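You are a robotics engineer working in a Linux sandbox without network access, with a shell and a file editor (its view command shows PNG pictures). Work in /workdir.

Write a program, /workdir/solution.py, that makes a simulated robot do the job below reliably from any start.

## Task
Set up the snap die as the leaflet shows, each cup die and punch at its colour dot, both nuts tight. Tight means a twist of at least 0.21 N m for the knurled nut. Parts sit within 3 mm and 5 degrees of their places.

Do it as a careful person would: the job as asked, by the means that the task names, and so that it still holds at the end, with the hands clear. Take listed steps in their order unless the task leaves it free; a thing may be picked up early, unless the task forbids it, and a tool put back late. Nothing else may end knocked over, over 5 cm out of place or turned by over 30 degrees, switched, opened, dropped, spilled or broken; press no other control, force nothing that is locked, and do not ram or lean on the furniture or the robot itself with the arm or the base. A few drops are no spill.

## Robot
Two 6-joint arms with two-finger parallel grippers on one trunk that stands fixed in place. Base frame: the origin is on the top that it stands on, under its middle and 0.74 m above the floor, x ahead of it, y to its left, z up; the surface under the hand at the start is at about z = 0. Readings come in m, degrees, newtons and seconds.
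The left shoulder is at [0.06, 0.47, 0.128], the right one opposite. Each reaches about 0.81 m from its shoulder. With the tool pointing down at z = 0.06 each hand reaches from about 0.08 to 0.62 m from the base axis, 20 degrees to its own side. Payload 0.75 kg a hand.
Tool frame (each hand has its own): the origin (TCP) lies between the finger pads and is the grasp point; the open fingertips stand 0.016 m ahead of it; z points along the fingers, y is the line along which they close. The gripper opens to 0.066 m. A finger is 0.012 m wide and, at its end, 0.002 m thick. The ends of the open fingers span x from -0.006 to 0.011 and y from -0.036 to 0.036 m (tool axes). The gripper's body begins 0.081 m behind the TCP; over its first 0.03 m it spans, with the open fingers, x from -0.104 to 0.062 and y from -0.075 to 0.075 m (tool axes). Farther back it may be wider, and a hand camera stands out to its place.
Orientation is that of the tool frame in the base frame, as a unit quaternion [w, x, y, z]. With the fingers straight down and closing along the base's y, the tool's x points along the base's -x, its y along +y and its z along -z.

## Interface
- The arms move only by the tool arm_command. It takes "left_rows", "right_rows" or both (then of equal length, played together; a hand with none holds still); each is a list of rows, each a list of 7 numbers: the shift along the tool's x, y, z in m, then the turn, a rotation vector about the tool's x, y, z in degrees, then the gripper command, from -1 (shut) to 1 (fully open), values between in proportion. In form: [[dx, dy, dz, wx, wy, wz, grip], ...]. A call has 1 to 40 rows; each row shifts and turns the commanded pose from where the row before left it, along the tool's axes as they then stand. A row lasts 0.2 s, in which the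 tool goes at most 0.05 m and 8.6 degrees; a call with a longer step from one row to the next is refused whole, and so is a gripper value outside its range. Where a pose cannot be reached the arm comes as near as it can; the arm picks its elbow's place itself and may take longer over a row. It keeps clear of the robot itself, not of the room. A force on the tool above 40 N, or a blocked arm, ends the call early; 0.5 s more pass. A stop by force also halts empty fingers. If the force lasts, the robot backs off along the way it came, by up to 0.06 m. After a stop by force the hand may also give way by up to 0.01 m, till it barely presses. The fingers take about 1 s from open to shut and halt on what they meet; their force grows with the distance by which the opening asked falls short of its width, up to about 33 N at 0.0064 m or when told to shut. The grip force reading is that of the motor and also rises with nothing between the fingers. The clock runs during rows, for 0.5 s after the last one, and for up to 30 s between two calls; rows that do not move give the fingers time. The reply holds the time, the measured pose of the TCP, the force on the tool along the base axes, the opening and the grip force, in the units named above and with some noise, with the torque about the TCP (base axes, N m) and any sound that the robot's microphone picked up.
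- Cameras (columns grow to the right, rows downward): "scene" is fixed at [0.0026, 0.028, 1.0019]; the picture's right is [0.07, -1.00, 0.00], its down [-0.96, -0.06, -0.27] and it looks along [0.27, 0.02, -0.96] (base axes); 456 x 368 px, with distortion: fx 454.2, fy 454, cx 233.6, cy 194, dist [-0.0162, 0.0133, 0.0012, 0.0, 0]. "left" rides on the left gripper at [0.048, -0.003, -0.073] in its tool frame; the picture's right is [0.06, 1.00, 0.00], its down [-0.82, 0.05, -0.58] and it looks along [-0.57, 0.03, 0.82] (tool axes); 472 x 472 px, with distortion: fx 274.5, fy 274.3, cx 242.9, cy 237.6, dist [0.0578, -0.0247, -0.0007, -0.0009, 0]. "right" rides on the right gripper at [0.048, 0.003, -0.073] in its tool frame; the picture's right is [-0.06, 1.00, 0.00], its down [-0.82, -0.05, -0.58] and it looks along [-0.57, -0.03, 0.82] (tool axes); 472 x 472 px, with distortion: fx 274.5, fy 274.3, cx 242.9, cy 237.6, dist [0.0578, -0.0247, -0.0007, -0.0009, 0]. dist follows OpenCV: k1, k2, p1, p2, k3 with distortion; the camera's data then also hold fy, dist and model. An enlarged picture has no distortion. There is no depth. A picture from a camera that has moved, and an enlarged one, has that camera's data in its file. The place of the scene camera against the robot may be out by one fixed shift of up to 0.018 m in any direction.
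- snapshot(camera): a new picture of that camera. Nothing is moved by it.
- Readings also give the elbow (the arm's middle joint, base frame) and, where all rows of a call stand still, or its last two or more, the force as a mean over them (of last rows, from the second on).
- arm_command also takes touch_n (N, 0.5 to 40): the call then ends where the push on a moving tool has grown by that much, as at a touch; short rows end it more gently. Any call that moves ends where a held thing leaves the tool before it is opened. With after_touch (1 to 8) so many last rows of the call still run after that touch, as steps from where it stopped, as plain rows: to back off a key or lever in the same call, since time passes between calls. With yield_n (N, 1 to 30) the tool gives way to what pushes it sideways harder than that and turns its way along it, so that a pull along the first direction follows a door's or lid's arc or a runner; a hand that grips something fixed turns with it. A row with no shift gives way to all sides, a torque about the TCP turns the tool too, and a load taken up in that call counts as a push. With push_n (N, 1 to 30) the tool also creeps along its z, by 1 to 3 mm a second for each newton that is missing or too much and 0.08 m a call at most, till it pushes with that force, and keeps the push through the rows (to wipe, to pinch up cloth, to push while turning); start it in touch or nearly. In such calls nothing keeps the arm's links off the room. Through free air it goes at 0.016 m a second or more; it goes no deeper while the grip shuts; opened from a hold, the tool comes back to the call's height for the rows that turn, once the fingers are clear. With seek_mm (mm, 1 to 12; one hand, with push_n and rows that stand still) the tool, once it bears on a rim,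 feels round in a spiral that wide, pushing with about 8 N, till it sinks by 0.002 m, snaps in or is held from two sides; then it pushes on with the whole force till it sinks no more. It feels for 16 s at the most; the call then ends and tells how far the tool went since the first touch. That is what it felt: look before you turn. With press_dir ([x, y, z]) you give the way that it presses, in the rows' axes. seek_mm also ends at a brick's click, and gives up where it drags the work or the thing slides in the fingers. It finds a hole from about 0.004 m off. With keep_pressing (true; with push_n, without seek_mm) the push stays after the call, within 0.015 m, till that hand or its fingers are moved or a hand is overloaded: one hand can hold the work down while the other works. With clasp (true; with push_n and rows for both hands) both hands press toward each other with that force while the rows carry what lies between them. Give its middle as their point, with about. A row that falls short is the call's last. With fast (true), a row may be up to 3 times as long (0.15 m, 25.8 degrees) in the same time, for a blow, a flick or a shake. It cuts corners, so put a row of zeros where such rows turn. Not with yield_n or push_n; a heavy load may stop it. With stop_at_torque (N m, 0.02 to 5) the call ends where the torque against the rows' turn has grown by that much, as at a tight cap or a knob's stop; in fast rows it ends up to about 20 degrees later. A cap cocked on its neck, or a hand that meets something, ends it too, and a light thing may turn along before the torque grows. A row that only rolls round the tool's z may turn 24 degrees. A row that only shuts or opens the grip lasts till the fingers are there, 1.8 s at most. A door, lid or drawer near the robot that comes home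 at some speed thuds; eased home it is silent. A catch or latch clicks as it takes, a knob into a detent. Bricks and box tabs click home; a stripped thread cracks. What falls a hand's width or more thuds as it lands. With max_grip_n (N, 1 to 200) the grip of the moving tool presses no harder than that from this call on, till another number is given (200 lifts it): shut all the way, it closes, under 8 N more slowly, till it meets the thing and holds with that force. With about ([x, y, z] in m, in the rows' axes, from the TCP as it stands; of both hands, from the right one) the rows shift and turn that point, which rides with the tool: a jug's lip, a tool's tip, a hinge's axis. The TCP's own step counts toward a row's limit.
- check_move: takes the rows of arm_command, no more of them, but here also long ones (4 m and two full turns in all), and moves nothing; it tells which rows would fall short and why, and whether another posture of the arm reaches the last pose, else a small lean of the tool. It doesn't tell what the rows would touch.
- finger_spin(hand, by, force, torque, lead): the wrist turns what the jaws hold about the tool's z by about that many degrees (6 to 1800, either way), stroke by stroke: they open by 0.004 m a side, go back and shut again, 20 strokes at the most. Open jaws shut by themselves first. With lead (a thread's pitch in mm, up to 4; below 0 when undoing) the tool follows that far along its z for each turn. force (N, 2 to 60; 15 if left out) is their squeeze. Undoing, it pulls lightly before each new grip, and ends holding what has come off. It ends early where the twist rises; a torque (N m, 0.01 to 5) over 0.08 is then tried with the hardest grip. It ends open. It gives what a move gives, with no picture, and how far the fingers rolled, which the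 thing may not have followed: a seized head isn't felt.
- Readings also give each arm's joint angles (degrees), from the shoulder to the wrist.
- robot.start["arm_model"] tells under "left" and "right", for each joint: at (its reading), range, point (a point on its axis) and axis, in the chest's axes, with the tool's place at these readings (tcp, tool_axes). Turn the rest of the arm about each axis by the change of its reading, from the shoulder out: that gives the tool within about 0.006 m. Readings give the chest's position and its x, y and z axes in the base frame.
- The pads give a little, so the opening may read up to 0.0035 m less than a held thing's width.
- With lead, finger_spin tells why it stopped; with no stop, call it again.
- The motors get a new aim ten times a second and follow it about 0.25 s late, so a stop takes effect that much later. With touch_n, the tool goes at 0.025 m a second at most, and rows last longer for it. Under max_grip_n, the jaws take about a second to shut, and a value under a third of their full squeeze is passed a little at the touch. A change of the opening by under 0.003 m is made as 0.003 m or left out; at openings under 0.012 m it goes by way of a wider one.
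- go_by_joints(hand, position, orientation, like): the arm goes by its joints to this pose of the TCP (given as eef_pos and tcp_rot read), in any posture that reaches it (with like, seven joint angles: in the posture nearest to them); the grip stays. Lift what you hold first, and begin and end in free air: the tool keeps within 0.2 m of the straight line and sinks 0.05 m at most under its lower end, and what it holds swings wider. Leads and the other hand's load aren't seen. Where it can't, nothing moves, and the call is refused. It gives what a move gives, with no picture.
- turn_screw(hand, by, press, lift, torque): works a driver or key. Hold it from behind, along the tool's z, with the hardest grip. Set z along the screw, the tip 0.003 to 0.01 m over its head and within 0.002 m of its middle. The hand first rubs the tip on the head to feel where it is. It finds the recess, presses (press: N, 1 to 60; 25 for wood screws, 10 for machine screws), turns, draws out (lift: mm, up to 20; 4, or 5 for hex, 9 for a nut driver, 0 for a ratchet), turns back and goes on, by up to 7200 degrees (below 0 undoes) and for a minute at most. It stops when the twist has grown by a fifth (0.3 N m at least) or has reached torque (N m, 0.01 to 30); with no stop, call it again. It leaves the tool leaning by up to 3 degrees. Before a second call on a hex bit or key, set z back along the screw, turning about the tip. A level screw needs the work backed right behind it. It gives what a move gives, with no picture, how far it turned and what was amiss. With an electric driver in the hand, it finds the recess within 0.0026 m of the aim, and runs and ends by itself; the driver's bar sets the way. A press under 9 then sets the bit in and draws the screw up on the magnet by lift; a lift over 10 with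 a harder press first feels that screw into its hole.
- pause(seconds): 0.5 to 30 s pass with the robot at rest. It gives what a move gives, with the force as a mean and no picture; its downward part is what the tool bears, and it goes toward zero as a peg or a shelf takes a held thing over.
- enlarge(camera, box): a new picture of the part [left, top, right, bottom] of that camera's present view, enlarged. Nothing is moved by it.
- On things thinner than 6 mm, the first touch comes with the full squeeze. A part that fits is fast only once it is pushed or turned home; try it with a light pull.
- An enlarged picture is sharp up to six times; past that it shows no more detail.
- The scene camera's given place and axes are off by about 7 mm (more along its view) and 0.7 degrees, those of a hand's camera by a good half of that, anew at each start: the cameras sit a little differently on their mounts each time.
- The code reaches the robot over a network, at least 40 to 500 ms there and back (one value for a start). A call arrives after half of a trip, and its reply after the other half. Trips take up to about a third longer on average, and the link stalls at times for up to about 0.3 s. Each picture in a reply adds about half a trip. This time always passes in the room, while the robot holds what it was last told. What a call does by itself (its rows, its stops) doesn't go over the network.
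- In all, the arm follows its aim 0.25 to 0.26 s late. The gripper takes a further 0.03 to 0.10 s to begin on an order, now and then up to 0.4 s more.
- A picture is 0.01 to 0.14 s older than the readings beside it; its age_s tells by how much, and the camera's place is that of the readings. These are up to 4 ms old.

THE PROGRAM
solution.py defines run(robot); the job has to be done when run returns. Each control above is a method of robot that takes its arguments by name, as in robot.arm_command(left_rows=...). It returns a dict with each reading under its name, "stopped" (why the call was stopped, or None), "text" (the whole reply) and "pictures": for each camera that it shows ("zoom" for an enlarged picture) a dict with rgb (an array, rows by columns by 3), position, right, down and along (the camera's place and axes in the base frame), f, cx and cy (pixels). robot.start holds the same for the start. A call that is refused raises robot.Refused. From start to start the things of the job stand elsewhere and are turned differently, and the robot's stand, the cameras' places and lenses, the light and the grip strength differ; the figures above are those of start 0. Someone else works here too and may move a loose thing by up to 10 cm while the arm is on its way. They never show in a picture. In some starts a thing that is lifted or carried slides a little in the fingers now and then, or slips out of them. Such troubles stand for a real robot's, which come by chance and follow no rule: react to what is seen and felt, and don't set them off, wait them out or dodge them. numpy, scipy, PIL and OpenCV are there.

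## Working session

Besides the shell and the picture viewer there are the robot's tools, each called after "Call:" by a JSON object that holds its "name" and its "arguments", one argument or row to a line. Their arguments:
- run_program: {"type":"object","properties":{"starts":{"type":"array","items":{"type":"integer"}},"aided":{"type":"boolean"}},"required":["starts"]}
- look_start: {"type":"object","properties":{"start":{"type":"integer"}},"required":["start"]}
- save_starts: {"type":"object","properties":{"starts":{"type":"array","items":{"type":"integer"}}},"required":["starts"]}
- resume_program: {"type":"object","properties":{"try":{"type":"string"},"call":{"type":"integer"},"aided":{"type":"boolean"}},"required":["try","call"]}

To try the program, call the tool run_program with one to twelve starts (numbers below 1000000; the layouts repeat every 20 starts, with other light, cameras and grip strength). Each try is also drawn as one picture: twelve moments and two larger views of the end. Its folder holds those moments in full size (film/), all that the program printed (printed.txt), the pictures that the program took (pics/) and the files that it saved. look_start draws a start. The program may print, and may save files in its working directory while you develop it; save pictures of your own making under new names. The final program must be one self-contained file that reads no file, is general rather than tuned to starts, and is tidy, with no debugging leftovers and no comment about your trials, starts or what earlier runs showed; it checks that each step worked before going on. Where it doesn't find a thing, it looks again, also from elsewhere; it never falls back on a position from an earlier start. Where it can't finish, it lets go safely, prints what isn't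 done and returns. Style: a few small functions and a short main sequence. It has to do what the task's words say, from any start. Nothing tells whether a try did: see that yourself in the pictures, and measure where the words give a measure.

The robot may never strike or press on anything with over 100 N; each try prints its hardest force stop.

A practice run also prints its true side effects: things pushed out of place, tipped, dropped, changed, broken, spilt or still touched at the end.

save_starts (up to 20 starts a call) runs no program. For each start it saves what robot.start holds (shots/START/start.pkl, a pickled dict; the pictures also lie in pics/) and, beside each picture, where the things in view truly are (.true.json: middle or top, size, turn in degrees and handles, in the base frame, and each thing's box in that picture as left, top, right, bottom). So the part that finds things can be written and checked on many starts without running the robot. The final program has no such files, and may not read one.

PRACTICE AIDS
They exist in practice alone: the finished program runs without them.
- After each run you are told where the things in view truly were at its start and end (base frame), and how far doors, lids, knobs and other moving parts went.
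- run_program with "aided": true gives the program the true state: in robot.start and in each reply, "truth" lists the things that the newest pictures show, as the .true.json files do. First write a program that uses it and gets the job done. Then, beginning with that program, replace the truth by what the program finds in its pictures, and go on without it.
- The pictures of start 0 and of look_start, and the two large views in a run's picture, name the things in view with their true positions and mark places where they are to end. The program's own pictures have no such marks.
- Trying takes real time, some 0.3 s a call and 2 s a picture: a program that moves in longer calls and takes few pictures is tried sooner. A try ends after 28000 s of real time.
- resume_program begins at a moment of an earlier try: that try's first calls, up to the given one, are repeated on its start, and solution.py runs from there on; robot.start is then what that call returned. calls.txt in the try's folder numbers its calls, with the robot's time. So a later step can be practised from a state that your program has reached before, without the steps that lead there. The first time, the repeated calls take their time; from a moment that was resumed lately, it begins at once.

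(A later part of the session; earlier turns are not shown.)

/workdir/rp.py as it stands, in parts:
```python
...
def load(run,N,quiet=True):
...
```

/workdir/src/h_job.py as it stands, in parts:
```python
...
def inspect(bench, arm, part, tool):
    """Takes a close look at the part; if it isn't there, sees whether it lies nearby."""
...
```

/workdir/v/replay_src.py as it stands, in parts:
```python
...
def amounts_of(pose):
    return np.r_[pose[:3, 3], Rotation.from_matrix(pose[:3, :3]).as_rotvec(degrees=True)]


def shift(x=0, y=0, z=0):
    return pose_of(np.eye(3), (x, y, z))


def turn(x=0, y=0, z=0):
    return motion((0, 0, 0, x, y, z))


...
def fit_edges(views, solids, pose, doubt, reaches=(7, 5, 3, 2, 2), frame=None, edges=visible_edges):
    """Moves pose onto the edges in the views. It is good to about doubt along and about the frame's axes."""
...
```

```bash
cd /workdir; cat src/g_bench.py; cat sh.py
```

```text
# ---------------------------------------------------------------- looking at the bench

# Places (x, y, z, heading, lean) of the left hand; the right hand takes their mirror images.
PARKING = (-90, 370, 200, -30, 0)
BOLSTER_LOOKS = [(-45, 130, 200, -55, 0), (50, 90, 160, -130, 0), (-10, 70, 150, -80, 10), (10, 70, 150, -10, -10)]
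SURVEY_LOOKS = [(-140, 100, 210, 0, -15), (-140, 220, 170, -100, -15), (60, 300, 170, -60, -15),
                (-40, 260, 170, 0, -10), (-100, 300, 170, 20, -15), (-40, 320, 170, -130, 0)]
FURTHER_LOOKS = [(-150, 300, 190, 0, 0), (-170, 330, 170, -100, 0), (80, 220, 170, -150, 0), (60, 140, 170, -20, 0),
                 (-120, 120, 170, -140, 0), (-190, 200, 190, -40, 0)]
# Each round of a search: where to look from, the least overlap that will do, the favour for the missing part.
SEARCH_ROUNDS = [(SURVEY_LOOKS + BOLSTER_LOOKS[:2], .45, 1.15), (FURTHER_LOOKS + BOLSTER_LOOKS[2:], .33, 1.3), ([], .1, 1.5)]
DIE_LOOK = (-125, 70, 165, -15, 0)
COLOURS = ("red", "yellow", "green")


class Bench:
    """What is known of the scene: the die as far as it is built, its pose, the loose parts and the arms."""

    def __init__(self, robot):
        self.arms = [Arm(robot, side) for side in ("left", "right")]
        self.base, self.parked, self.dots, self.fitted, self.mistakes = np.eye(4), set(), {}, {}, []
        self.loose = ([Part("punch plate", "dark"), Part("edge guide", "yellow")]
                      + [Part("spring", "blue") for _ in POST_YS] + [Part("punch", colour) for colour in COLOURS]
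                      + [Part("nut", "yellow") for _ in POST_YS] + [Part("cup die", colour) for colour in COLOURS])

    @property
    def die(self):
        return BOLSTER + [solid.shifted(seat) for part, seat in self.fitted.items() for solid in part.solids]

    def loose_things(self, but=None):
        return [(part.solids, part.pose) for part in self.loose if part is not but and part.pose is not None]

    def things(self, but=None):
        return SURROUNDINGS + [(HOLDERS, np.eye(4)), (self.die, self.base)] + self.loose_things(but)

    def has_room(self, part, pose):
        """Whether no other part is known to be where this one would be."""
        others = self.loose_things(part) + [(other.solids, self.base @ shift(*seat)) for other, seat in self.fitted.items()]
        return distances(others, part.middle(pose)[None])[0] > 5.5

    def trust(self, part, pose):
        """Less than 1 where a closer look has shown before that such a part is not there."""
        return .6 ** sum(name == part.name and norm(place - part.middle(pose)) < 15 for name, place in self.mistakes)

    def covered(self, view, but=None):
        for solids, pose in self.things(but):
            view.cover(solids, pose)
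        return view

    def clearance(self, poses, jaws):
        points, room = hand_points(jaws)
        return (distances(self.things(), np.array([apply(pose, points) for pose in poses])) - room).min()

    def go(self, arm, goal, jaws):
        """Moves the empty hand: straight if that is short and clear, else over everything."""
        self.make_way_for(arm)
        path = between(arm.pose(), goal, 10, 5)
        if len(path) < 12 and self.clearance(path, max(jaws, arm.jaws)) > 2 and max(map(arm.strain, path)) < np.inf:
            arm.jaws = jaws
            arm.approach(goal)
        else:
            arm.travel(goal, jaws)

    def visit(self, arm, goal):
        """Goes to a pose high above everything; tells whether the hand got there."""
        for _ in range(2):
            try:
                arm.travel(goal, FULL_OPENING)
                return True
            except Trouble as trouble:
                print(f"{arm.side} arm: {trouble}")
        return False

    def park(self, arm):
        if arm not in self.parked and self.visit(arm, mirrored(arm, PARKING)):
            self.parked.add(arm)

    def make_way_for(self, arm):
        self.park(self.arms[arm.side == "left"])
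        self.parked.discard(arm)

    def picture_from(self, arm, goal):
        self.make_way_for(arm)
        self.visit(arm, goal)
        return arm.picture()

    def learn_from(self, arm, picture, search=False):
        """Improves the arm's calibration if the picture shows enough of the die."""
        view = arm.view_of(picture)
        fits = [fit_edges([view], self.die, np.eye(4), np.repeat((5, 1.5), 3))] + ([search_bolster(view)] if search else [])
        fit = max(fits, key=lambda fit: fit.merit)
        note("learn", arm.side, fit.share, fit.merit, amounts_of(fit.pose), quiet=True)  #D
        if fit.share > .45 and fit.merit > 40:
            arm.calibration.learn(picture["reading"], inv(fit.pose) @ view.camera @ inv(arm.mount), fit.information)

    def calibrate(self, arm):
        """Looks at the bolster from several sides; returns the pictures."""
        pictures = []
        for spot in BOLSTER_LOOKS + FURTHER_LOOKS[3:]:
            if len(arm.calibration.sightings) < len(BOLSTER_LOOKS):
                pictures.append(self.picture_from(arm, mirrored(arm, spot)))
                self.learn_from(arm, pictures[-1], search=True)
        if len(arm.calibration.sightings) < 3:
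            raise Trouble("the bolster was not found")
        arm.mount = fit_fingers(pictures, arm.mount, arm.opening)
        arm.calibration.sightings.clear()
        for picture in pictures:
            self.learn_from(arm, picture, search=True)
        grey = np.array(list(product((10, 15, 35), (-60, -20, 0, 20, 60), [BOLSTER_TOP])), float)
        shades = np.vstack([sample(view.rgb, view.pixels(grey)[None])[0][view.shows(grey)]
                            for view in map(arm.view_of, pictures)])
        arm.white = np.median(shades / shades.mean(1, keepdims=True), 0)
        return pictures

    def fit_die(self, view, starts):
        level = shift(z=-self.base[2, 3]) @ self.base
        fit = max((fit_edges([view], self.die, level @ start, (2, 2, 1, .05, .05, 1)) for start in starts),
                  key=lambda fit: fit.merit - 2 * norm(amounts_of(inv(self.base) @ fit.pose)))
        note("die", fit.share, fit.merit, amounts_of(fit.pose)); shot(view, self.die, fit.pose, "die")  #D
        return fit

    def take_bearings(self, arm, view):
        """Refits the die's pose, for it is loose and may creep. If it is plainly elsewhere, the search goes wider."""
        for solids, pose in self.loose_things() + ([(arm.held.solids, arm.pose() @ arm.grasp)] if arm.held else []):
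            view.cover(solids, pose)
        fit = self.fit_die(view, [np.eye(4), shift(x=3), shift(x=-3), shift(y=3), shift(y=-3), turn(z=3), turn(z=-3)])
        astray, steps = fit.share < .2 and fit.merit < -30, range(-28, 29, 7)
        if astray:
            fit = self.fit_die(view, [shift(x, y) @ turn(z=yaw) for x, y, yaw in product(steps, steps, (-7, 0, 7))])
        if fit.share > .4 and fit.merit > 15:
            self.base = shift(*fit.pose[:3, 3]) @ turn(z=amounts_of(fit.pose)[5])
        elif astray:
            raise Trouble("the die is not where it was")

    def read_dots(self, views):
        """Gives each colour the hole whose dot shows it."""
        votes = {colour: sum(view.paint_at(colour, view.pixels(DOTS)[None])[0] * view.shows(DOTS)
                             for view in views) for colour in COLOURS}
        order = max(permutations(range(3)), key=lambda order: sum(votes[c][i] for c, i in zip(COLOURS, order)))
        self.dots = {colour: DIE_YS[index] for colour, index in zip(COLOURS, order)}

    def find(self, views, least=.33, favour=()):
        """Gives poses to the missing parts that the views show, the surest first; favour weighs some names up."""
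        missing = [part for part in self.loose if part.pose is None]
        views = [self.covered(view) for view in views]
        kinds = {part.name: part for part in missing}
        found = [(score * self.trust(part, pose) * dict(favour).get(name, 1), pose, name)
                 for name, part in kinds.items() for score, _, pose in sightings(views, part)]
        for score, pose, name in sorted(found, key=lambda entry: -entry[0]):
            part = next((part for part in missing if part.name == name and part.pose is None), None)
            if part and score > max(least, .33) and self.has_room(part, pose) and overlap_in(views, part, pose) > least:
                part.pose = pose
                for view in views:
                    view.cover(part.solids, pose, 2, 30)
                note("find", name, score, truth_error(self, part, pose), quiet=True)  #D

    def survey(self):
        """Calibrates both arms, reads the colour dots and finds the parts."""
        pictures = []
        for arm in self.arms:
            taken = self.calibrate(arm)
            for spot in SURVEY_LOOKS:
                taken.append(self.picture_from(arm, mirrored(arm, spot)))
                self.learn_from(arm, taken[-1])
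            pictures += [(arm, picture) for picture in taken]
        views = [arm.view_of(picture) for arm, picture in pictures]
        self.read_dots(views)
        self.find(views)

    def check_die(self):
        """Looks at the die with both hands; a small part that has left its place counts as loose again."""
        views = []
        for arm in sorted(self.arms, key=lambda arm: arm in self.parked):
            views.append(arm.view_of(self.picture_from(arm, mirrored(arm, DIE_LOOK))))
            self.take_bearings(arm, copy.deepcopy(views[-1]))
        captive = {"punch plate", "nut"} | {"spring" for part in self.fitted if part.kind == "punch plate"}
        for part, seat in [entry for entry in self.fitted.items() if entry[0].kind not in captive]:
            del self.fitted[part]
            pose = self.base @ shift(*seat)
            matches = [match_paint(self.covered(copy.deepcopy(view)), part, pose, 3) for view in views]
            note("check", part.name, *[np.array([m.overlap, m.shown]) * 100 for m in matches], truth_error(self, part, pose))  #D
            overlap = max((match.overlap for match in matches if match.shown > .35), default=1)
            if overlap < .5 - .15 * part.doubts:
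                part.pose, part.doubts = pose, part.doubts + 1
                self.loose.append(part)
            else:
                self.fitted[part] = seat

    def look_near(self, arm, place):
        """Views of the place from up to three sides."""
        poses = [shift(*place[:2], 170) @ turn(z=heading) @ shift(x=-back) @ hand_pose((0, 0, 0), 0, -10)
                 for heading, back in product((0, -70, 70, 140, -140), (40, 90))]
        poses = [pose for pose in poses if arm.strain(pose) < 1.5 and self.clearance([pose], FULL_OPENING) > 8]
        return [arm.view_of(self.picture_from(arm, pose)) for pose in sorted(poses, key=arm.strain)[:6:2]]

    def search(self, part):
        """Looks for a missing part around its last place, then all over. It may have been taken for another
        of its colour, so these are all sorted out anew, with growing favour for the missing one."""
        arms, pictures = sorted(self.arms, key=lambda arm: arm in self.parked), []
        if part.last_place is not None:
            for arm in sorted(arms, key=lambda arm: -arm.sign * part.last_place[1]):
                if part.pose is None:
                    self.find(self.look_near(arm, part.last_place), .45)
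        for spots, least, favour in SEARCH_ROUNDS:
            if part.pose is None:
                pictures += [(arm, self.picture_from(arm, mirrored(arm, spot))) for arm, spot in product(arms, spots)]
                for other in self.loose:
                    other.pose = None if other.colour == part.colour else other.pose
                self.find([arm.view_of(picture) for arm, picture in pictures], least, {part.name: favour})
        if part.pose is None:
            raise Trouble(f"the {part.name} was not found")


def mirrored(arm, spot):
    x, y, z, heading, lean = spot
    return hand_pose((x, y * arm.sign, z), heading * arm.sign, lean)


# sh.py folder regex [cols] [size] : montage of dev shots
import sys,glob,re,cv2,numpy as np
F=[f for d in sys.argv[1].split(',') for f in sorted(glob.glob(d+'/s0*.jpg')+glob.glob(d+'/s1*.jpg')) if re.search(sys.argv[2],f.split('/')[-1])]; c=int(sys.argv[3]) if len(sys.argv)>3 else 6; z=int(sys.argv[4]) if len(sys.argv)>4 else 300
I=[cv2.resize(cv2.imread(f),(z,z),interpolation=cv2.INTER_AREA) for f in F]
while len(I)%c: I.append(I[0]*0)
cv2.imwrite('/workdir/v/a.png',np.vstack([np.hstack(I[i:i+c]) for i in range(0,len(I),c)])); print(len(F))
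```

```bash
cd /workdir; python sh.py runs/043_start2015 's03(28|31|37|42|44|50|52|59)' 4 400
```

```text
11
```

View /workdir/v/a.png

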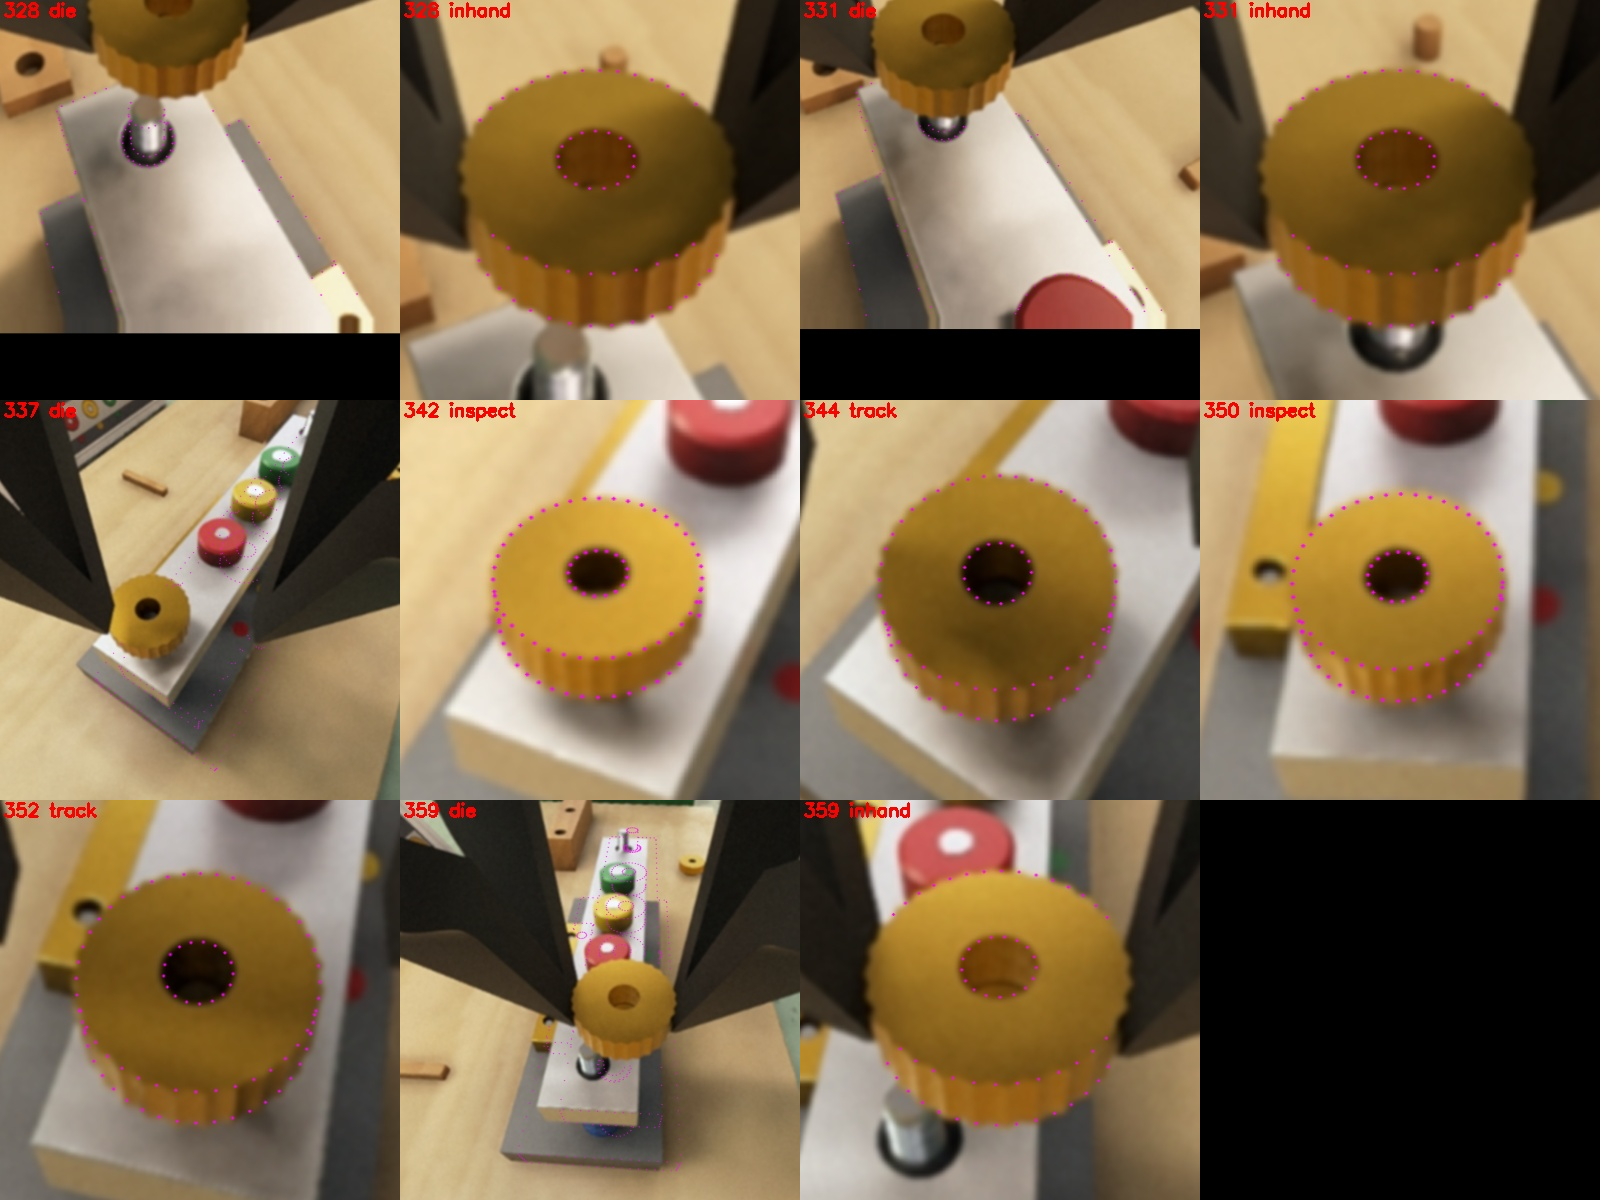

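```bash
cd /workdir; cat rp.py; cat t61.py | head -40; for f in runs/04[23]_*/log.txt; do awk -v f=$f '$2=="die"{n++; if($3<=0.4||$4<=15){b++; s=s" "$1":"$3"/"int($4)}} END{print f, n, b, substr(s,1,200)}' $f; done
```

```text
# import rp; rp.load(run, ncalls) -> replays and exposes everything in rp.G
import sys,glob,pickle,os,cv2
def source(extra=''):
    G={}
    s=''.join(open(f).read() for f in sorted(glob.glob('/workdir/src/*.py')))+open('/workdir/dev.py').read()+extra
    open('/workdir/v/replay_src.py','w').write(s); exec(compile(s,'/workdir/v/replay_src.py','exec'),G); return G
class End(BaseException): pass
RUN=['']
def image(x): return cv2.imread(RUN[0]+'/'+x) if isinstance(x,str) else cv2.imdecode(x,1)
def decode(r): return dict(r,pictures={c:dict(p,rgb=image(p['rgb'])) for c,p in r['pictures'].items()})
def load(run,N,quiet=True):
    RUN[0]=run; G=source(); G['DEV'].update(getattr(sys,'DEVX',{})); st,calls=pickle.load(open(run+'/calls.pkl','rb'))
    os.system('rm -rf /workdir/v/r; mkdir -p /workdir/v/r'); G['DEV']['replay']='/workdir/v/r/'
    G['NOTES']=[]
    if quiet: G['note']=lambda *a,**k:G['NOTES'].append(a)
    class R:
        Refused=type('Refused',(Exception,),{}); start=st; i=0
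        def __getattr__(s,name):
            def call(**k):
                if s.i>=min(N,len(calls)): raise End()
                n,_,r=calls[s.i]
                if n!=name: print('diverged at',s.i,n,name); raise End()
                s.i+=1; return decode(r)
            return call
    try: G['run'](R())
    except End: pass
    G['calls']=calls; G['bench']=G['DEV']['bench']; return G
import glob,re
n=0
for f in sorted(glob.glob('runs/03[5-9]_*/log.txt')+glob.glob('runs/04*/log.txt')):
    last=None
    for l in open(f):
        m=re.match(r'(\S+) == (?:put_on |take_off )?(.*?) \[',l)
        if m: name=m[2]
        m=re.match(r'(\S+) (inspect|track) (\S+).* E\((.*?)\) t(\d+):(\d+)',l)
        if not m: continue
        e=[float(x) for x in m[4].split()]
        if m[2]=='inspect': last=(int(m[5]),int(m[6]),m[3],e)
        elif last:
            n+=1
            fold=lambda t:min(t,180-t) if name in('spring','edge guide','punch plate') else t
            if abs(fold(last[0])-fold(int(m[5])))>12 or abs(fold(last[0])-fold(last[1]))>12 or max(abs(a-b) for a,b in zip(e,last[3]))>4: print(f[5:-8],m[1],name,'inspect',last,'track',m[3],m[5],m[6],e)
print(n)
runs/042_start1008/log.txt 46 3  297/891:0.83/7 299/894:0.66/13 304/902:0.25/-34
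runs/042_start2001/log.txt 47 3  211/547:0/0 216/557:0/0 221/564:0.26/-28
runs/042_start2002/log.txt 46 3  191/478:0/0 193/481:0/0 198/490:0.29/-6
runs/042_start2003/log.txt 43 3  240/610:0/0 244/618:0/0 249/626:0.28/-12
runs/042_start2004/log.txt 48 3  209/528:0/0 211/532:0.59/8 216/540:0.25/-31
runs/042_start2005/log.txt 43 3  198/490:0/0 200/493:0/0 205/502:0.32/15
runs/042_start2006/log.txt 43 3  182/514:0/0 185/520:0/0 192/536:0.34/30
runs/042_start2007/log.txt 55 3  198/552:0/0 201/558:0/0 206/568:0.32/16
runs/042_start2009/log.txt 96 40  151/449:0.27/-7 156/459:0.25/-10 161/469:0.26/-9 166/479:0.28/-3 175/496:0.33/8 192/535:0.36/14 197/545:0.35/11 199/548:0.38/17 202/554:0.35/12 204/557:0.40/21 207/564:0.37/15 212/574:0.35/10 215/580
runs/042_start2010/log.txt 45 3  227/623:0/0 229/626:0/0 234/634:0.28/-12
runs/042_start2013/log.txt 45 3  298/838:0/0 301/844:0/0 306/853:0.28/-15
runs/042_start2015/log.txt 50 3  257/730:0/0 262/741:0/0 267/750:0.29/-7
runs/043_start1037/log.txt 48 3  226/553:0/0 231/563:0.47/5 237/573:0.26/-27
runs/043_start2008/log.txt 64 3  327/1064:0/0 330/1071:0.90/2 335/1081:0.24/-43
runs/043_start2009/log.txt 44 3  210/530:0/0 213/536:0/0 218/544:0.29/-5
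runs/043_start2011/log.txt 59 3  216/568:0/0 219/574:0.48/2 225/585:0.31/10
runs/043_start2012/log.txt 43 3  194/495:0/0 197/501:0/0 202/510:0.25/-31
runs/043_start2014/log.txt 44 3  213/558:0/0 215/560:0/0 220/568:0.31/7
runs/043_start2015/log.txt 135 45  238/628:0/0 242/637:0/0 248/647:0.28/-11 337/868:0.33/9 359/922:0.30/-1 364/934:0.32/8 367/940:0.31/5 371/949:0.32/10 374/954:0.31/4 376/958:0.33/16 379/964:0.31/7 381/968:0.34/21 384/974:0.31/5 387/
runs/043_start2016/log.txt 52 3  225/619:0/0 227/622:0/0 232/632:0.29/-8
runs/043_start2017/log.txt 46 3  197/469:0/0 199/472:0/0 205/480:0.30/2
runs/043_start2018/log.txt 47 3  204/537:0/0 206/540:0.95/7 211/550:0.30/0
runs/043_start2019/log.txt 45 3  202/532:0/0 204/535:0/0 209/544:0.28/-16
runs/043_start2020/log.txt 53 3  226/529:0/0 228/532:0.66/13 233/540:0.28/-12
```

```bash
cd /workdir; cat dev.py | head -150; grep -n "def fit_edges" -A62 src/b_view.py
```

```text
# ---- development helpers
import pickle, time, traceback
np.set_printoptions(precision=1, suppress=True, linewidth=200)
DEV = dict(calls=[], t=0, truth=None, shots=0, log=[])
def note(*a, quiet=False):
    f = lambda x: '%.2f' % x if isinstance(x, (float, np.floating)) else '[' + ' '.join('%.1f' % v for v in x) + ']' if isinstance(x, np.ndarray) else str(x)
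    line = '%d/%.0f ' % (len(DEV['calls']), DEV['t']) + ' '.join(map(f, a))
    if DEV.get('replay'): print(line)
    else: open('log.txt', 'a').write(line + '\n')
def other_text(r):
    return ' / '.join(l for l in r['text'].split('\n') if not l.startswith(('left_', 'right_', 'time_s', 'chest', 'left joints', 'right joints', 'stops so far')))
class Watch:
    def __init__(s, robot):
        s.robot = robot; s.start = robot.start; s.Refused = robot.Refused
        for cam in ('left', 'right', 'scene'):
            if cam not in s.start['pictures']: r = robot.snapshot(camera=cam); s.start = dict(s.start, pictures=dict(s.start['pictures'], **r['pictures']), truth=r.get('truth'))
        DEV['start'] = s.start; s.keep(s.start)
    def keep(s, r):
        DEV['t'] = r.get('time_s', DEV['t'])
        T = r.get('truth'); T = (T['things'] if isinstance(T, dict) else T) or []
        if T:
            DEV['truth'] = T
            if 'B' in DEV: watch_die(T)
            for t in T:
                if t['name'] == 'die bolster' and 'B' not in DEV: DEV['B'] = np.array(t['centre']) * [1000, 1000, 0]
    def __getattr__(s, name):
        def call(**k):
            r = getattr(s.robot, name)(**k); s.keep(r)
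            c = dict(r); c['pictures'] = {n: dict(p, rgb=store(p['rgb'], n)) for n, p in r.get('pictures', {}).items()}
            c['text'] = other_text(r); DEV['calls'].append((name, k, c))
            if name == 'arm_command' and (other_text(r) or r['stopped']) and 'touch_n' not in k and 'stop_at_torque' not in k: note('  >>', r['stopped'], other_text(r)[:300])
            if len(DEV['calls']) % 100 == 0: finish()
            return r
        return call
def watch(robot): return Watch(robot)
def finish():
    if not DEV.get('replay'): pickle.dump((DEV['start'], DEV['calls']), open('calls.pkl', 'wb')); pickle.dump(DEV.get('cases', []), open('cases.pkl', 'wb'))
NM = {'cup die': 'cup die', 'punch': 'snap punch', 'nut': 'knurled nut', 'spring': 'die spring', 'edge guide': 'edge guide', 'punch plate': 'punch plate'}
HT = {'cup die': 25, 'punch': 50, 'spring': 45, 'nut': 14, 'edge guide': 14, 'punch plate': 16}
def truth_error(bench, part, pose):
    c = apply(pose, (0, 0, HT[part.kind] / 2)); T = [t for t in DEV['truth'] or [] if t['name'] == NM[part.kind]]
    if not T or 'B' not in DEV: return 'at(%.0f %.0f %.0f) t%.0f' % (*c, slant(pose))
    t = min(T, key=lambda t: norm(np.array(t['centre']) * 1000 - DEV['B'] - c))
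    return 'E(%.1f %.1f %.1f) t%.0f:%d' % (*(c - np.array(t['centre']) * 1000 + DEV['B']), slant(pose), t['tilt'])
def truth_held(bench, arm): return truth_error(bench, arm.held, arm.pose() @ arm.grasp)
def shot(view, part, pose, tag):
    solids = getattr(part, 'solids', part); n = len(DEV['calls'])
    if not len(visible_edges(view, solids, pose)[0]): im = cv2.resize(np.uint8(view.rgb[::-1, ::-1, ::-1]), (400, 400))
    else: im = overlay(view, [(solids, pose)], 3, pad=25, size=400)
    cv2.putText(im, f'{n} {tag}', (3, 16), 0, .6, (0, 0, 255), 2)
    cv2.imwrite(DEV.get('replay', '') + f's{n:04d}_{tag}.jpg', im)
def overlay(view,items,scale=3,box=None,pad=12,size=None):
    im=cv2.resize(np.uint8(view.rgb[...,::-1]),None,fx=scale,fy=scale,interpolation=cv2.INTER_CUBIC); U=[]
    for k,(solids,pose) in enumerate(items):
        P,_=visible_edges(view,solids,pose)
        if not len(P): continue
        u=view.pixels(apply(pose,P)); U.append(u)
        for p in u: cv2.circle(im,tuple(np.int32(((p+.5)*scale-.5)*16)),14,[(255,0,255),(255,255,0),(0,0,255)][k%3],-1,cv2.LINE_AA,4)
    if box is None and U:
        U=np.vstack(U); c=(U.min(0)+U.max(0))/2; r=(U.max(0)-U.min(0)).max()/2+pad; box=[*(c-r),*(c+r)]
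    if box is not None:
        x0,y0,x1,y1=np.int32(np.array(box)*scale); b=400*scale
        im=cv2.copyMakeBorder(im,b,b,b,b,cv2.BORDER_CONSTANT)[y0+b:y1+b,x0+b:x1+b]
    im=im[::-1,::-1].copy()
    return cv2.resize(im,(size,size),interpolation=cv2.INTER_AREA) if size else im
def watch_die(T):
    b = DEV.get('bench')
    for t in T:
        c = np.array(t['centre']) * 1000 - DEV['B']
        if t['name'] == 'cup die' and b and sum(p.kind == 'cup die' for p in b.fitted) == 3 and (abs(c[2] - 33) > 1.6 or t['tilt'] > 4):
            now = np.r_[c, t['tilt']]
            if abs(now - DEV.get('cup', 0)).max() > 5: DEV['cup'] = now; note('!! cup', now)
        if t['name'] == 'die bolster':
            now = np.r_[c[:2], (t['yaw'] + 180) % 180 - 90]
            if abs(now - DEV.get('bolster', np.zeros(3))).max() > 1.5: DEV['bolster'] = now; note('!! bolster', now)
def nut_truth(arm):
    N = [t for t in DEV['truth'] or [] if t['name'] == 'knurled nut']
    if not N: return ''
    t = min(N, key=lambda t: norm(np.array(t['centre']) * 1000 - DEV['B'] - arm.pose()[:3, 3]))
    DEV['yaw'] = t['yaw']
    return 'nut y%d z%.0f' % (t['yaw'], t['centre'][2] * 1000)
def keep_case(arm, view):
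    if DEV.get('replay') or not DEV['truth']: return
    T = [t for t in DEV['truth'] if t['name'] == NM[arm.held.kind]]
    DEV.setdefault('cases', []).append(dict(call=len(DEV['calls']), kind=arm.held.kind, colour=arm.held.colour, tool=arm.pose(), first=arm.first_grasp, opening=arm.opening, side=arm.side, camera=view.camera, white=view.white, truth=T, B=DEV['B']))
def store(rgb, cam):
    if DEV.get('replay'): return None
    import os; os.makedirs('own', exist_ok=True)
    f = os.path.abspath('own/%04d_%s.png' % (len(DEV['calls']) + 1, cam)); cv2.imwrite(f, rgb, [cv2.IMWRITE_PNG_COMPRESSION, 1]); return 'own/' + os.path.basename(f)
def as_module(G):
    import sys, types
    m = types.ModuleType('sol'); m.__dict__.update(G); sys.modules['sol'] = m
    for n in ('Bench', 'Arm', 'Part', 'Solid', 'Calibration'): G[n].__module__ = 'sol'
def go_on(robot):
    import base64, zlib
    as_module(globals()); bench, plan_, DEV['B'] = pickle.loads(zlib.decompress(base64.b64decode(DEV['state']))); DEV['bench'] = bench
    plan_ = [[(s[0], np.array([s[1], s[2], s[0].seat_level], float)) if len(s) == 3 else s for s in steps] for steps in plan_]
    for arm in bench.arms: arm.robot = robot; arm.knocks = 0
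    try:
        if bench.fitted.get(plan_[1][0][0]) is not None:
            build(bench, plan_[1])
            if bench.loose or DEV.get('strip'): strip(bench, plan_[1]); set_up(bench, *plan_)
        else: set_up(bench, *plan_)
    except Trouble as t: print('Stopped', t)
    for arm in bench.arms: bench.park(arm)
    print('loose', [p.name for p in bench.loose])
141:def fit_edges(views, solids, pose, doubt, reaches=(7, 5, 3, 2, 2), frame=None, edges=visible_edges):
142-    """Moves pose onto the edges in the views. It is good to about doubt along and about the frame's axes."""
143-    first, into = pose, np.eye(4) if frame is None else inv(frame) @ pose
144-    scaled = np.kron(np.eye(2), into[:3, :3])
145-    scaled[:3, 3:] = np.radians(np.cross(into[:3, 3], into[:3, :3].T).T)
146-    scaled /= np.array(doubt)[:, None]
147-    prior = scaled.T @ scaled
148-    for reach in reaches:
149-        found = [(view, *edges(view, solids, pose)) for view in views]
150-        found = [edge_equations(*entry, pose, reach) for entry in found if len(entry[1])]
151-        if not found:
152-            return Fit(first, np.zeros((6, 6)), 0, 0)
153-        slopes, offsets, strengths = map(np.concatenate, zip(*found))
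154-        trust, strayed, step = np.clip(strengths / .06 - .25, 0, 1), amounts_of(inv(first) @ pose), np.zeros(6)
155-        for width in np.array([1, .5, .3, .25, .25]) * reach:
156-            weights = trust / (1 + ((offsets - slopes @ step) / width) ** 2) / max(1, width) ** 2
157-            information = slopes.T @ (slopes * weights[:, None])
158-            step = np.linalg.solve(information + prior, slopes.T @ (weights * offsets) - prior @ strayed)
159-        pose = pose @ motion(step)
160-    met = trust * np.exp(-(offsets - slopes @ step) ** 2)
161-    return Fit(pose, information, met.mean(), (met - .3).sum())
162-
163-
164-def spot_maps(tones):
165-    """How much each millimetre of a top view looks like a dark hole and like a colour dot."""
166-    soft = cv2.GaussianBlur(tones, (0, 0), 1)
167-    middle = cv2.GaussianBlur(tones, (0, 0), 1.8)
168-    steps = np.array([middle - np.roll(soft, (round(9 * np.cos(a)), round(9 * np.sin(a))), (0, 1))
169-                      for a in np.arange(8) * np.pi / 4])
170-    spots = [np.clip((steps @ np.float32(mix)).min(0), 0, .5)
171-             for mix in ((-.33, -.33, -.33), (1, -1, 0), (-1, 1, 0), (0, 1, -1))]
172-    return [cv2.dilate(cv2.GaussianBlur(spot, (0, 0), 1.5), np.ones((3, 3)))
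173-            for spot in (spots[0], np.max(spots[1:], 0))]
174-
175-
176-def search_bolster(view):
177-    """Looks over a wide patch for the three holes and dots, then fits the bolster's edges."""
178-    grid = np.stack(np.meshgrid(np.arange(-130, 131), np.arange(-200, 201), [BOLSTER_TOP], indexing="ij"), -1)
179-    pixels = view.pixels(grid[:, :, 0])
180-    hole, dot = spot_maps(view.tones(pixels))
181-    marks = np.array([(x, y, BOLSTER_TOP) for x in (DIE_X, DOT_X) for y in DIE_YS], float)
182-    trials = []
183-    for yaw, deep, wide in product(range(-12, 13, 3), (.9, 1, 1.1), (.88, .94, 1, 1.06, 1.12)):
184-        cells = np.int32(apply(turn(z=yaw), marks * (deep, wide, 1))[:, :2].round())
185-        score = sum(np.roll(spots, -cell, (0, 1)) for spots, cell in zip([hole] * 3 + [dot] * 3, cells))
186-        trials.append((score.max(), (cells + np.unravel_index(score.argmax(), score.shape)) % score.shape))
187-    cells = max(trials, key=lambda trial: trial[0])[1]
188-    rough, seen = shift(*(grid[(*cells[1], 0)] - marks[1])), pixels[tuple(cells.T)]
189-    step = least_squares(lambda x: np.r_[(view.pixels(apply(rough @ motion(x), marks)) - seen).ravel(),
190-                                         x / np.repeat((20, 3.5), 3)], np.zeros(6), loss="soft_l1").x
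191-    tilts = [shift(z=BOLSTER_TOP) @ turn(x, y) @ shift(z=-BOLSTER_TOP)
192-             for x, y in ((0, 0), (3, 0), (-3, 0), (0, 3), (0, -3))]
193-    return max((fit_edges([view], BOLSTER, rough @ motion(step) @ tilt, np.repeat((30, 8), 3), (8, 5, 3, 2, 2, 2))
194-                for tilt in tilts), key=lambda fit: fit.merit)
195-
196-
197-def fit_fingers(pictures, mount, opening):
198-    """The camera's true pose in the tool frame, from the dark fingers that stay put in all its pictures."""
199-    view = View(dict(pictures[0], rgb=np.max([picture["rgb"] for picture in pictures], 0)), mount)
200-    points, directions, inward = [], [], []
201-    for corners in finger_edges(opening):
202-        for a, b, part, count in ((1, 0, .36, 16), (2, 3, 1, 8), (3, 4, .47, 16)):
203-            line = corners[b] - corners[a]
```

```bash
cd /workdir; cat runs/04[23]_*/log.txt | awk '$2=="die" && $4>15{print $3}' | sort -n | awk '{a[NR]=$1} END{for(i=0;i<=20;i++) printf "%s ", a[int(1+i*i*(NR-1)/400)]; print NR}'
cat > t70.py <<'E'
import sys,rp,pickle,copy,numpy as np,os
run=sys.argv[1]; C=[]
orig=rp.source
def source(extra=''):
    G=orig(extra); B=G['Bench']; old=B.fit_die; G['as_module'](G)
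    def fit_die(s,view,starts):
        f=old(s,view,starts)
        if len(starts)<10:
            import inspect
            who=inspect.stack()[2].function
            C.append(dict(n=len(C),who=who,view=copy.deepcopy(view),die=s.die,base=s.base.copy(),fit=tuple(f),nf=len(s.fitted),call=len(G['DEV']['calls'])))
        return f
    B.fit_die=fit_die; G['shot']=lambda *a:None
    return G
rp.source=source
G=rp.load(run,int(sys.argv[2]))
G['as_module'](G); G['View'].__module__='sol'
pickle.dump(C,open('/tmp/die_%s.pkl'%run[-4:],'wb')); print(run,len(C),os.path.getsize('/tmp/die_%s.pkl'%run[-4:])/1e6)
E
sed -n 1,75p src/b_view.py; (time python t70.py runs/043_start2015 400) 2>&1 | tail -5; df -h /tmp | tail -1
```

```text
0.32 0.33 0.37 0.47 0.51 0.53 0.54 0.56 0.57 0.58 0.59 0.60 0.61 0.62 0.63 0.64 0.66 0.68 0.70 0.73 0.90 1152
# ---------------------------------------------------------------- pictures

def finger_edges(opening):
    """For each finger, the corners of its outline as the hand's camera sees it (tool frame)."""
    corners = np.array([[24, 32.6, -60], [8.1, 2.4, 16], [8.1, 0, 16], [-1.5, 0, 16], [-27.3, 6.6, -60]])
    return [(corners + (0, opening / 2, 0)) * (1, side, 1) for side in (1, -1)]


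class View:
    """A hand camera's picture, freed of distortion, with the camera's pose in the world."""

    HUES = {"red": (2, 17, .42), "yellow": (46, 16, .57), "green": (112, 46, .28), "blue": (222, 25, .28)}

    def __init__(self, picture, camera, white=1):
        self.camera, self.white, self.paints = camera, np.float32(white), {}
        self.focus = np.array([picture["f"], picture["fy"]])
        self.centre = np.array([picture["cx"], picture["cy"]])
        self.size = np.array(picture["rgb"].shape[1::-1])
        lens = np.vstack([np.c_[np.diag(self.focus), self.centre], (0, 0, 1)])
        source, _ = cv2.initUndistortRectifyMap(lens, np.array(picture["dist"], float), None, lens,
                                                tuple(self.size), cv2.CV_32FC2)
        rgb = cv2.remap(np.float32(picture["rgb"]), source, None, cv2.INTER_CUBIC, None, cv2.BORDER_REPLICATE)
        self.rgb = cv2.GaussianBlur(np.clip(rgb, 0, 255), (0, 0), .8)
        self.free_depth = np.float32(((source > 2) & (source < self.size - 3)).all(2)) * 2000

    def tones(self, pixels):
        return np.log(sample(self.rgb, pixels) + 25)

    def paint(self, colour):
        """How much each pixel has that colour, from 0 to 255."""
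        if colour not in self.paints:
            hue, saturation, value = cv2.split(cv2.cvtColor(self.rgb / self.white, cv2.COLOR_RGB2HSV))
            if colour == "lid":
                share = ramp(saturation + .06 * ramp(abs(hue - 105), 45, 30), .2, .1)
            elif colour == "dark":
                share = ramp(value / (cv2.morphologyEx(value, cv2.MORPH_CLOSE, np.ones((41, 41))) + 1), .75, .55)
            else:
                middle, spread, least = self.HUES[colour]
                least -= .14 * ramp(hue, 47, 52) if colour == "yellow" else 0
                least -= .14 * ramp(abs((hue + 180) % 360 - 180), 14, 9)
                share = (ramp(abs((hue - middle + 180) % 360 - 180), spread + 3, spread - 3)
                         * ramp(saturation, least - .06, least + .06) * ramp(value, 10, 25))
            self.paints[colour] = np.uint8(255 * share)
        return self.paints[colour]

    def paint_at(self, colour, pixels):
        return sample(self.paint(colour), pixels) / np.float32(255)

    def depths(self, points):
        return (points - self.camera[:3, 3]) @ self.camera[:3, 2]

    def pixels(self, points):
        seen = apply(inv(self.camera), points)
        return self.centre + self.focus * seen[..., :2] / np.maximum(seen[..., 2:], 1e-3)

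    def rays(self, pixels):
        flat = (np.asarray(pixels, float) - self.centre) / self.focus
        return np.concatenate([flat, np.ones(flat.shape[:-1] + (1,))], -1) @ self.camera[:3, :3].T

    def point_at(self, pixel, height):
        """Where the ray through the pixel passes this height."""
        ray, eye = self.rays(pixel), self.camera[:3, 3]
        return eye + ray * (height - eye[2]) / min(ray[2], -1e-3)

    def cast(self, solids, pose, pixels, margin=0):
        """The depth at which each solid shows at each of the pixels."""
        eye, rays = apply(inv(pose), self.camera[:3, 3]), self.rays(pixels.reshape(-1, 2)) @ pose[:3, :3]
        return np.array([solid.entry(eye, rays, margin) for solid in solids]).reshape(-1, *pixels.shape[:2])

    def mask_fingers(self, tool, opening):
        fingers = np.zeros(self.free_depth.shape, np.uint8)
        for corners, x in zip(finger_edges(opening), (2000, -2000)):
            outline = np.vstack([self.pixels(apply(tool, corners)), (x, 2000)])
            cv2.fillPoly(fingers, [np.int32(outline.round())], 1)
        self.free_depth[cv2.dilate(fingers, np.ones((7, 7), np.uint8)) > 0] = 0
runs/043_start2015 59 226.639207

real	2m36.991s
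user	2m40.032s
sys	0m0.764s
/dev/vda        252G  8.1G   74G  10% /
```

```bash
cd /workdir; (python t70.py runs/043_start2016 700 > /tmp/a1.txt 2>&1; python t70.py runs/043_start2012 700 >> /tmp/a1.txt 2>&1) &
cat > t71.py <<'E'
import sys,rp,pickle,time,numpy as np
from itertools import product
G=rp.source(); G['as_module'](G); globals().update({k:G[k] for k in 'fit_edges shift turn inv norm amounts_of'.split()})
np.set_printoptions(precision=1,suppress=True)
rng=np.random.default_rng(0)
def fit_die(c,base,starts):
    level=shift(z=-base[2,3])@base
    return max((fit_edges([c['view']],c['die'],level@s,(2,2,1,.05,.05,1)) for s in starts),key=lambda f:f.merit-2*norm(amounts_of(inv(base)@f.pose)))
near=[np.eye(4), shift(x=3), shift(x=-3), shift(y=3), shift(y=-3), turn(z=3), turn(z=-3)]
mid=[shift(x,y) for x,y in product((-8,-4,0,4,8),repeat=2)]+[turn(z=3),turn(z=-3)]
for c in pickle.load(open('/tmp/die_%s.pkl'%sys.argv[1],'rb')):
    pose,_,sh,me=c['fit']
    t=time.time(); f=fit_die(c,c['base'],mid); t=time.time()-t
    out='%s %2d %-9s ref %.2f %4.0f %s | mid %.2f %4.0f d%.1f (%.1fs) |'%(sys.argv[1],c['nf'],c['who'][:9],sh,me,amounts_of(pose)[[0,1,5]],f.share,f.merit,norm(amounts_of(inv(pose)@f.pose)),t)
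    ref=f.pose
    for r in (6,10):
        a=rng.uniform(0,6.28); b=shift(r*np.cos(a),r*np.sin(a))@ref
        for S in (near,mid):
            g=fit_die(c,b,S); d=norm(amounts_of(inv(ref)@g.pose))
            out+=' ok        ' if d<1.5 else ' %.2f %3.0f %2.0f'%(g.share,g.merit,d)
        out+=' |'
    print(out,flush=True)
E
python t71.py 2015 | cut -c6-
```

```text
 0 line_up   ref 0.68   62 [ 0.2 -0.4 -0.1] | mid 0.68   62 d0.0 (0.3s) | 0.30   0  3 ok         | 0.23 -12  9 ok         |
 0 line_up   ref 0.74   66 [ 0.5 -0.3 -0.1] | mid 0.74   66 d0.0 (0.3s) | ok         ok         | 0.21 -20 10 ok         |
 0 is_seated ref 0.63  101 [0.3 0.3 0. ] | mid 0.63  100 d0.1 (0.4s) | ok         ok         | 0.29  -2  9 ok         |
 1 line_up   ref 0.53   45 [0.1 0.2 0.3] | mid 0.53   45 d0.0 (0.4s) | 0.25 -10  3 ok         | 0.24 -11 12 ok         |
 1 line_up   ref 0.67   63 [ 0.2 -0.8 -0. ] | mid 0.67   63 d0.0 (0.5s) | 0.24 -12  2 ok         | 0.25  -9 10 ok         |
 1 line_up   ref 0.61   59 [-0.   0.3 -0.1] | mid 0.61   59 d0.0 (0.4s) | 0.24 -13  6 ok         | 0.16 -28  8 ok         |
 1 line_up   ref 0.65   62 [ 0.1  0.  -0.1] | mid 0.65   62 d0.0 (0.4s) | 0.36  11  2 ok         | 0.17 -26  7 0.39  15  2 |
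 1 is_seated ref 0.72  104 [0.4 0.2 0.1] | mid 0.72  104 d0.0 (0.5s) | ok         ok         | 0.29  -3  9 ok         |
 2 line_up   ref 0.67   94 [0.1 0.2 0.1] | mid 0.67   94 d0.0 (0.5s) | ok         ok         | 0.18 -32  9 ok         |
 2 line_up   ref 0.60   79 [0.2 0.3 0.2] | mid 0.60   78 d0.1 (0.5s) | 0.22 -21  6 ok         | 0.16 -30 12 ok         |
 2 is_seated ref 0.63  111 [0.4 0.2 0. ] | mid 0.63  111 d0.0 (0.6s) | ok         ok         | 0.16 -56  9 ok         |
 3 line_up   ref 0.58   64 [-5.1  2.5 -0. ] | mid 0.60   68 d0.4 (0.6s) | ok         ok         | 0.14 -33  9 ok         |
 3 line_up   ref 0.64   76 [-5.2  2.1 -0.2] | mid 0.64   76 d0.0 (0.5s) | ok         ok         | 0.13 -36 10 ok         |
 3 line_up   ref 0.59   69 [-4.8  2.3 -0.3] | mid 0.60   72 d0.8 (0.6s) | ok         ok         | 0.15 -34 10 ok         |
 3 line_up   ref 0.66   78 [-5.4  2.2 -0.1] | mid 0.66   78 d0.0 (0.6s) | ok         ok         | 0.19 -21 10 ok         |
 3 line_up   ref 0.66   77 [-5.3  2.1 -0.1] | mid 0.66   77 d0.0 (0.6s) | ok         ok         | 0.15 -31  9 ok         |
 3 is_seated ref 0.59   81 [-2.1  2.2  0. ] | mid 0.60   82 d0.0 (0.6s) | ok         ok         | 0.30  -0  8 ok         |
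 4 line_up   ref 0.70  190 [-0.3  0.1 -0. ] | mid 0.70  191 d0.0 (0.8s) | ok         ok         | 0.29  -6  8 ok         |
 4 line_up   ref 0.70  168 [0.1 0.1 0.1] | mid 0.70  168 d0.0 (0.8s) | ok         ok         | 0.19 -35 10 ok         |
 4 is_seated ref 0.51   40 [0.7 0.1 0.3] | mid 0.52   43 d1.4 (0.6s) | ok         ok         | 0.36  12  7 ok         |
 5 line_up   ref 0.72  187 [-0.2  0.1  0. ] | mid 0.72  187 d0.0 (0.8s) | ok         ok         | 0.29  -4 11 ok         |
 5 line_up   ref 0.69  134 [ 0.2 -0.1 -0.1] | mid 0.70  134 d0.0 (0.8s) | ok         ok         | 0.27 -11 10 ok         |
 5 is_seated ref 0.62   68 [ 2.3 -1.7 -0.3] | mid 0.62   67 d0.3 (0.7s) | 0.36  12  5 ok         | 0.31   2  8 ok         |
 6 check_die ref 0.67  243 [-2.5 -6.7 -0.2] | mid 0.67  243 d0.0 (0.9s) | ok         ok         | ok         ok         |
 6 check_die ref 0.69  252 [ 1.3 -0.8  0.3] | mid 0.69  253 d0.0 (1.0s) | ok         ok         | ok         ok         |
 6 line_up   ref 0.61   61 [-5.6 -2.1 -0.3] | mid 0.61   62 d0.2 (0.7s) | ok         ok         | 0.45  30  5 ok         |
 6 line_up   ref 0.00    0 [-5.6 -2.1 -0.3] | mid 0.00    0 d0.0 (0.2s) | 0.00   0  6 0.00   0  6 | 0.00   0 10 0.00   0 10 |
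 6 line_up   ref 0.00    0 [-5.6 -2.1 -0.3] | mid 0.00    0 d0.0 (0.3s) | 0.00   0  6 0.00   0  6 | 0.00   0 10 0.00   0 10 |
 6 is_seated ref 0.28  -12 [-2.3  0.9 -0.1] | mid 0.28  -11 d0.0 (1.0s) | ok         ok         | 0.19 -69  6 ok         |
 6 is_seated ref 0.55   71 [-2.5  2.1  0.1] | mid 0.56   74 d0.1 (0.8s) | ok         ok         | 0.22 -31  6 ok         |
 6 is_seated ref 0.62   89 [-4.3 -0.4 -0.1] | mid 0.62   89 d0.0 (0.8s) | ok         ok         | 0.29  -2 10 ok         |
 7 line_up   ref 0.71   94 [-6.1  0.9  0. ] | mid 0.71   94 d0.0 (0.9s) | ok         ok         | 0.12 -40  9 ok         |
 7 line_up   ref 0.74   92 [-5.7  0.2 -0. ] | mid 0.74   92 d0.3 (0.9s) | ok         ok         | 0.39  19  9 ok         |
 7 is_seated ref 0.63  114 [-4.  -0.6 -0.1] | mid 0.63  113 d0.1 (0.9s) | ok         ok         | 0.17 -51  9 ok         |
 8 line_up   ref 0.56   57 [-2.1 -0.  -0.2] | mid 0.56   58 d0.1 (1.0s) | ok         ok         | 0.16 -32  8 ok         |
 8 line_up   ref 0.55   46 [-2.1 -0.   0. ] | mid 0.55   46 d0.0 (1.0s) | ok         ok         | 0.22 -15  6 ok         |
 8 is_seated ref 0.62  148 [-0.3  1.3  0.1] | mid 0.62  148 d0.0 (1.1s) | ok         ok         | 0.27 -13 12 ok         |
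 9 line_up   ref 0.64   44 [-7.3  1.1 -0.6] | mid 0.65   45 d0.1 (1.2s) | ok         ok         | 0.22 -12  9 ok         |
 9 line_up   ref 0.64   45 [-7.5  0.7 -0.9] | mid 0.64   45 d0.0 (1.1s) | ok         ok         | 0.12 -23 11 ok         |
 9 line_up   ref 0.61   40 [-7.6  1.  -1.1] | mid 0.61   40 d0.0 (1.1s) | ok         0.61  38  2 | 0.26  -5  7 0.60  37  2 |
 9 line_up   ref 0.65   43 [-7.5  1.5 -0.5] | mid 0.65   43 d0.0 (1.0s) | ok         ok         | 0.22  -9  7 ok         |
 9 is_seated ref 0.58   98 [-5.3  0.7 -0.2] | mid 0.58   97 d0.1 (1.1s) | ok         ok         | 0.36  20  6 ok         |
10 line_up   ref 0.58   34 [-11.8   0.2   0.1] | mid 0.59   34 d0.1 (1.0s) | ok         ok         | 0.28  -2 11 ok         |
10 line_up   ref 0.64   34 [-12.   -0.3  -0.3] | mid 0.64   34 d0.0 (1.1s) | ok         ok         | 0.18 -13  8 ok         |
10 hand_over ref 0.33    9 [-13.6  -0.2   0.2] | mid 0.63  140 d12.7 (1.1s) | ok         ok         | 0.33  12 10 ok         |
10 line_up   ref 0.30   -1 [-8.  -0.1  0.5] | mid 0.60  161 d7.4 (1.3s) | ok         ok         | 0.27 -20  8 ok         |
10 line_up   ref 0.32    9 [-7.5 -0.3  0.4] | mid 0.57  146 d7.2 (1.2s) | ok         ok         | 0.53 121  4 ok         |
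10 line_up   ref 0.31    5 [-7.9 -0.1  0.5] | mid 0.60  164 d7.4 (1.1s) | ok         ok         | 0.27 -17  8 ok         |
10 line_up   ref 0.32   11 [-7.7 -0.4  0.3] | mid 0.60  159 d7.2 (1.1s) | ok         ok         | 0.24 -35 12 ok         |
10 line_up   ref 0.31    4 [-7.8 -0.3  0.5] | mid 0.61  165 d7.4 (1.6s) | ok         ok         | 0.52 117  5 ok         |
10 line_up   ref 0.33   17 [-7.5 -0.4  0.3] | mid 0.57  146 d7.2 (1.2s) | ok         ok         | 0.34  23  4 ok         |
10 line_up   ref 0.31    8 [-7.7 -0.3  0.4] | mid 0.60  159 d7.3 (1.2s) | ok         ok         | 0.26 -23 10 ok         |
10 line_up   ref 0.34   21 [-7.5 -0.6  0.3] | mid 0.58  152 d7.1 (1.1s) | ok         ok         | 0.35  24  7 ok         |
10 line_up   ref 0.31    5 [-7.9 -0.2  0.6] | mid 0.62  181 d7.4 (1.1s) | ok         ok         | 0.27 -17  8 ok         |
10 line_up   ref 0.32   11 [-7.8 -0.4  0.5] | mid 0.59  156 d7.2 (1.1s) | ok         ok         | 0.53 120  5 ok         |
10 line_up   ref 0.31    7 [-7.5 -0.4  0.5] | mid 0.62  172 d7.3 (1.1s) | ok         ok         | 0.26 -20  8 ok         |
10 line_up   ref 0.33   18 [-7.6 -0.3  0.4] | mid 0.59  152 d7.2 (1.1s) | ok         ok         | 0.26 -24  8 ok         |
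10 line_up   ref 0.32    8 [-7.2 -0.1  0.3] | mid 0.58  147 d7.1 (1.1s) | ok         ok         | 0.33  13  7 ok         |
10 line_up   ref 0.34   19 [-7.6 -0.5  0.3] | mid 0.58  151 d7.1 (1.1s) | ok         ok         | 0.25 -29  8 ok         |
```

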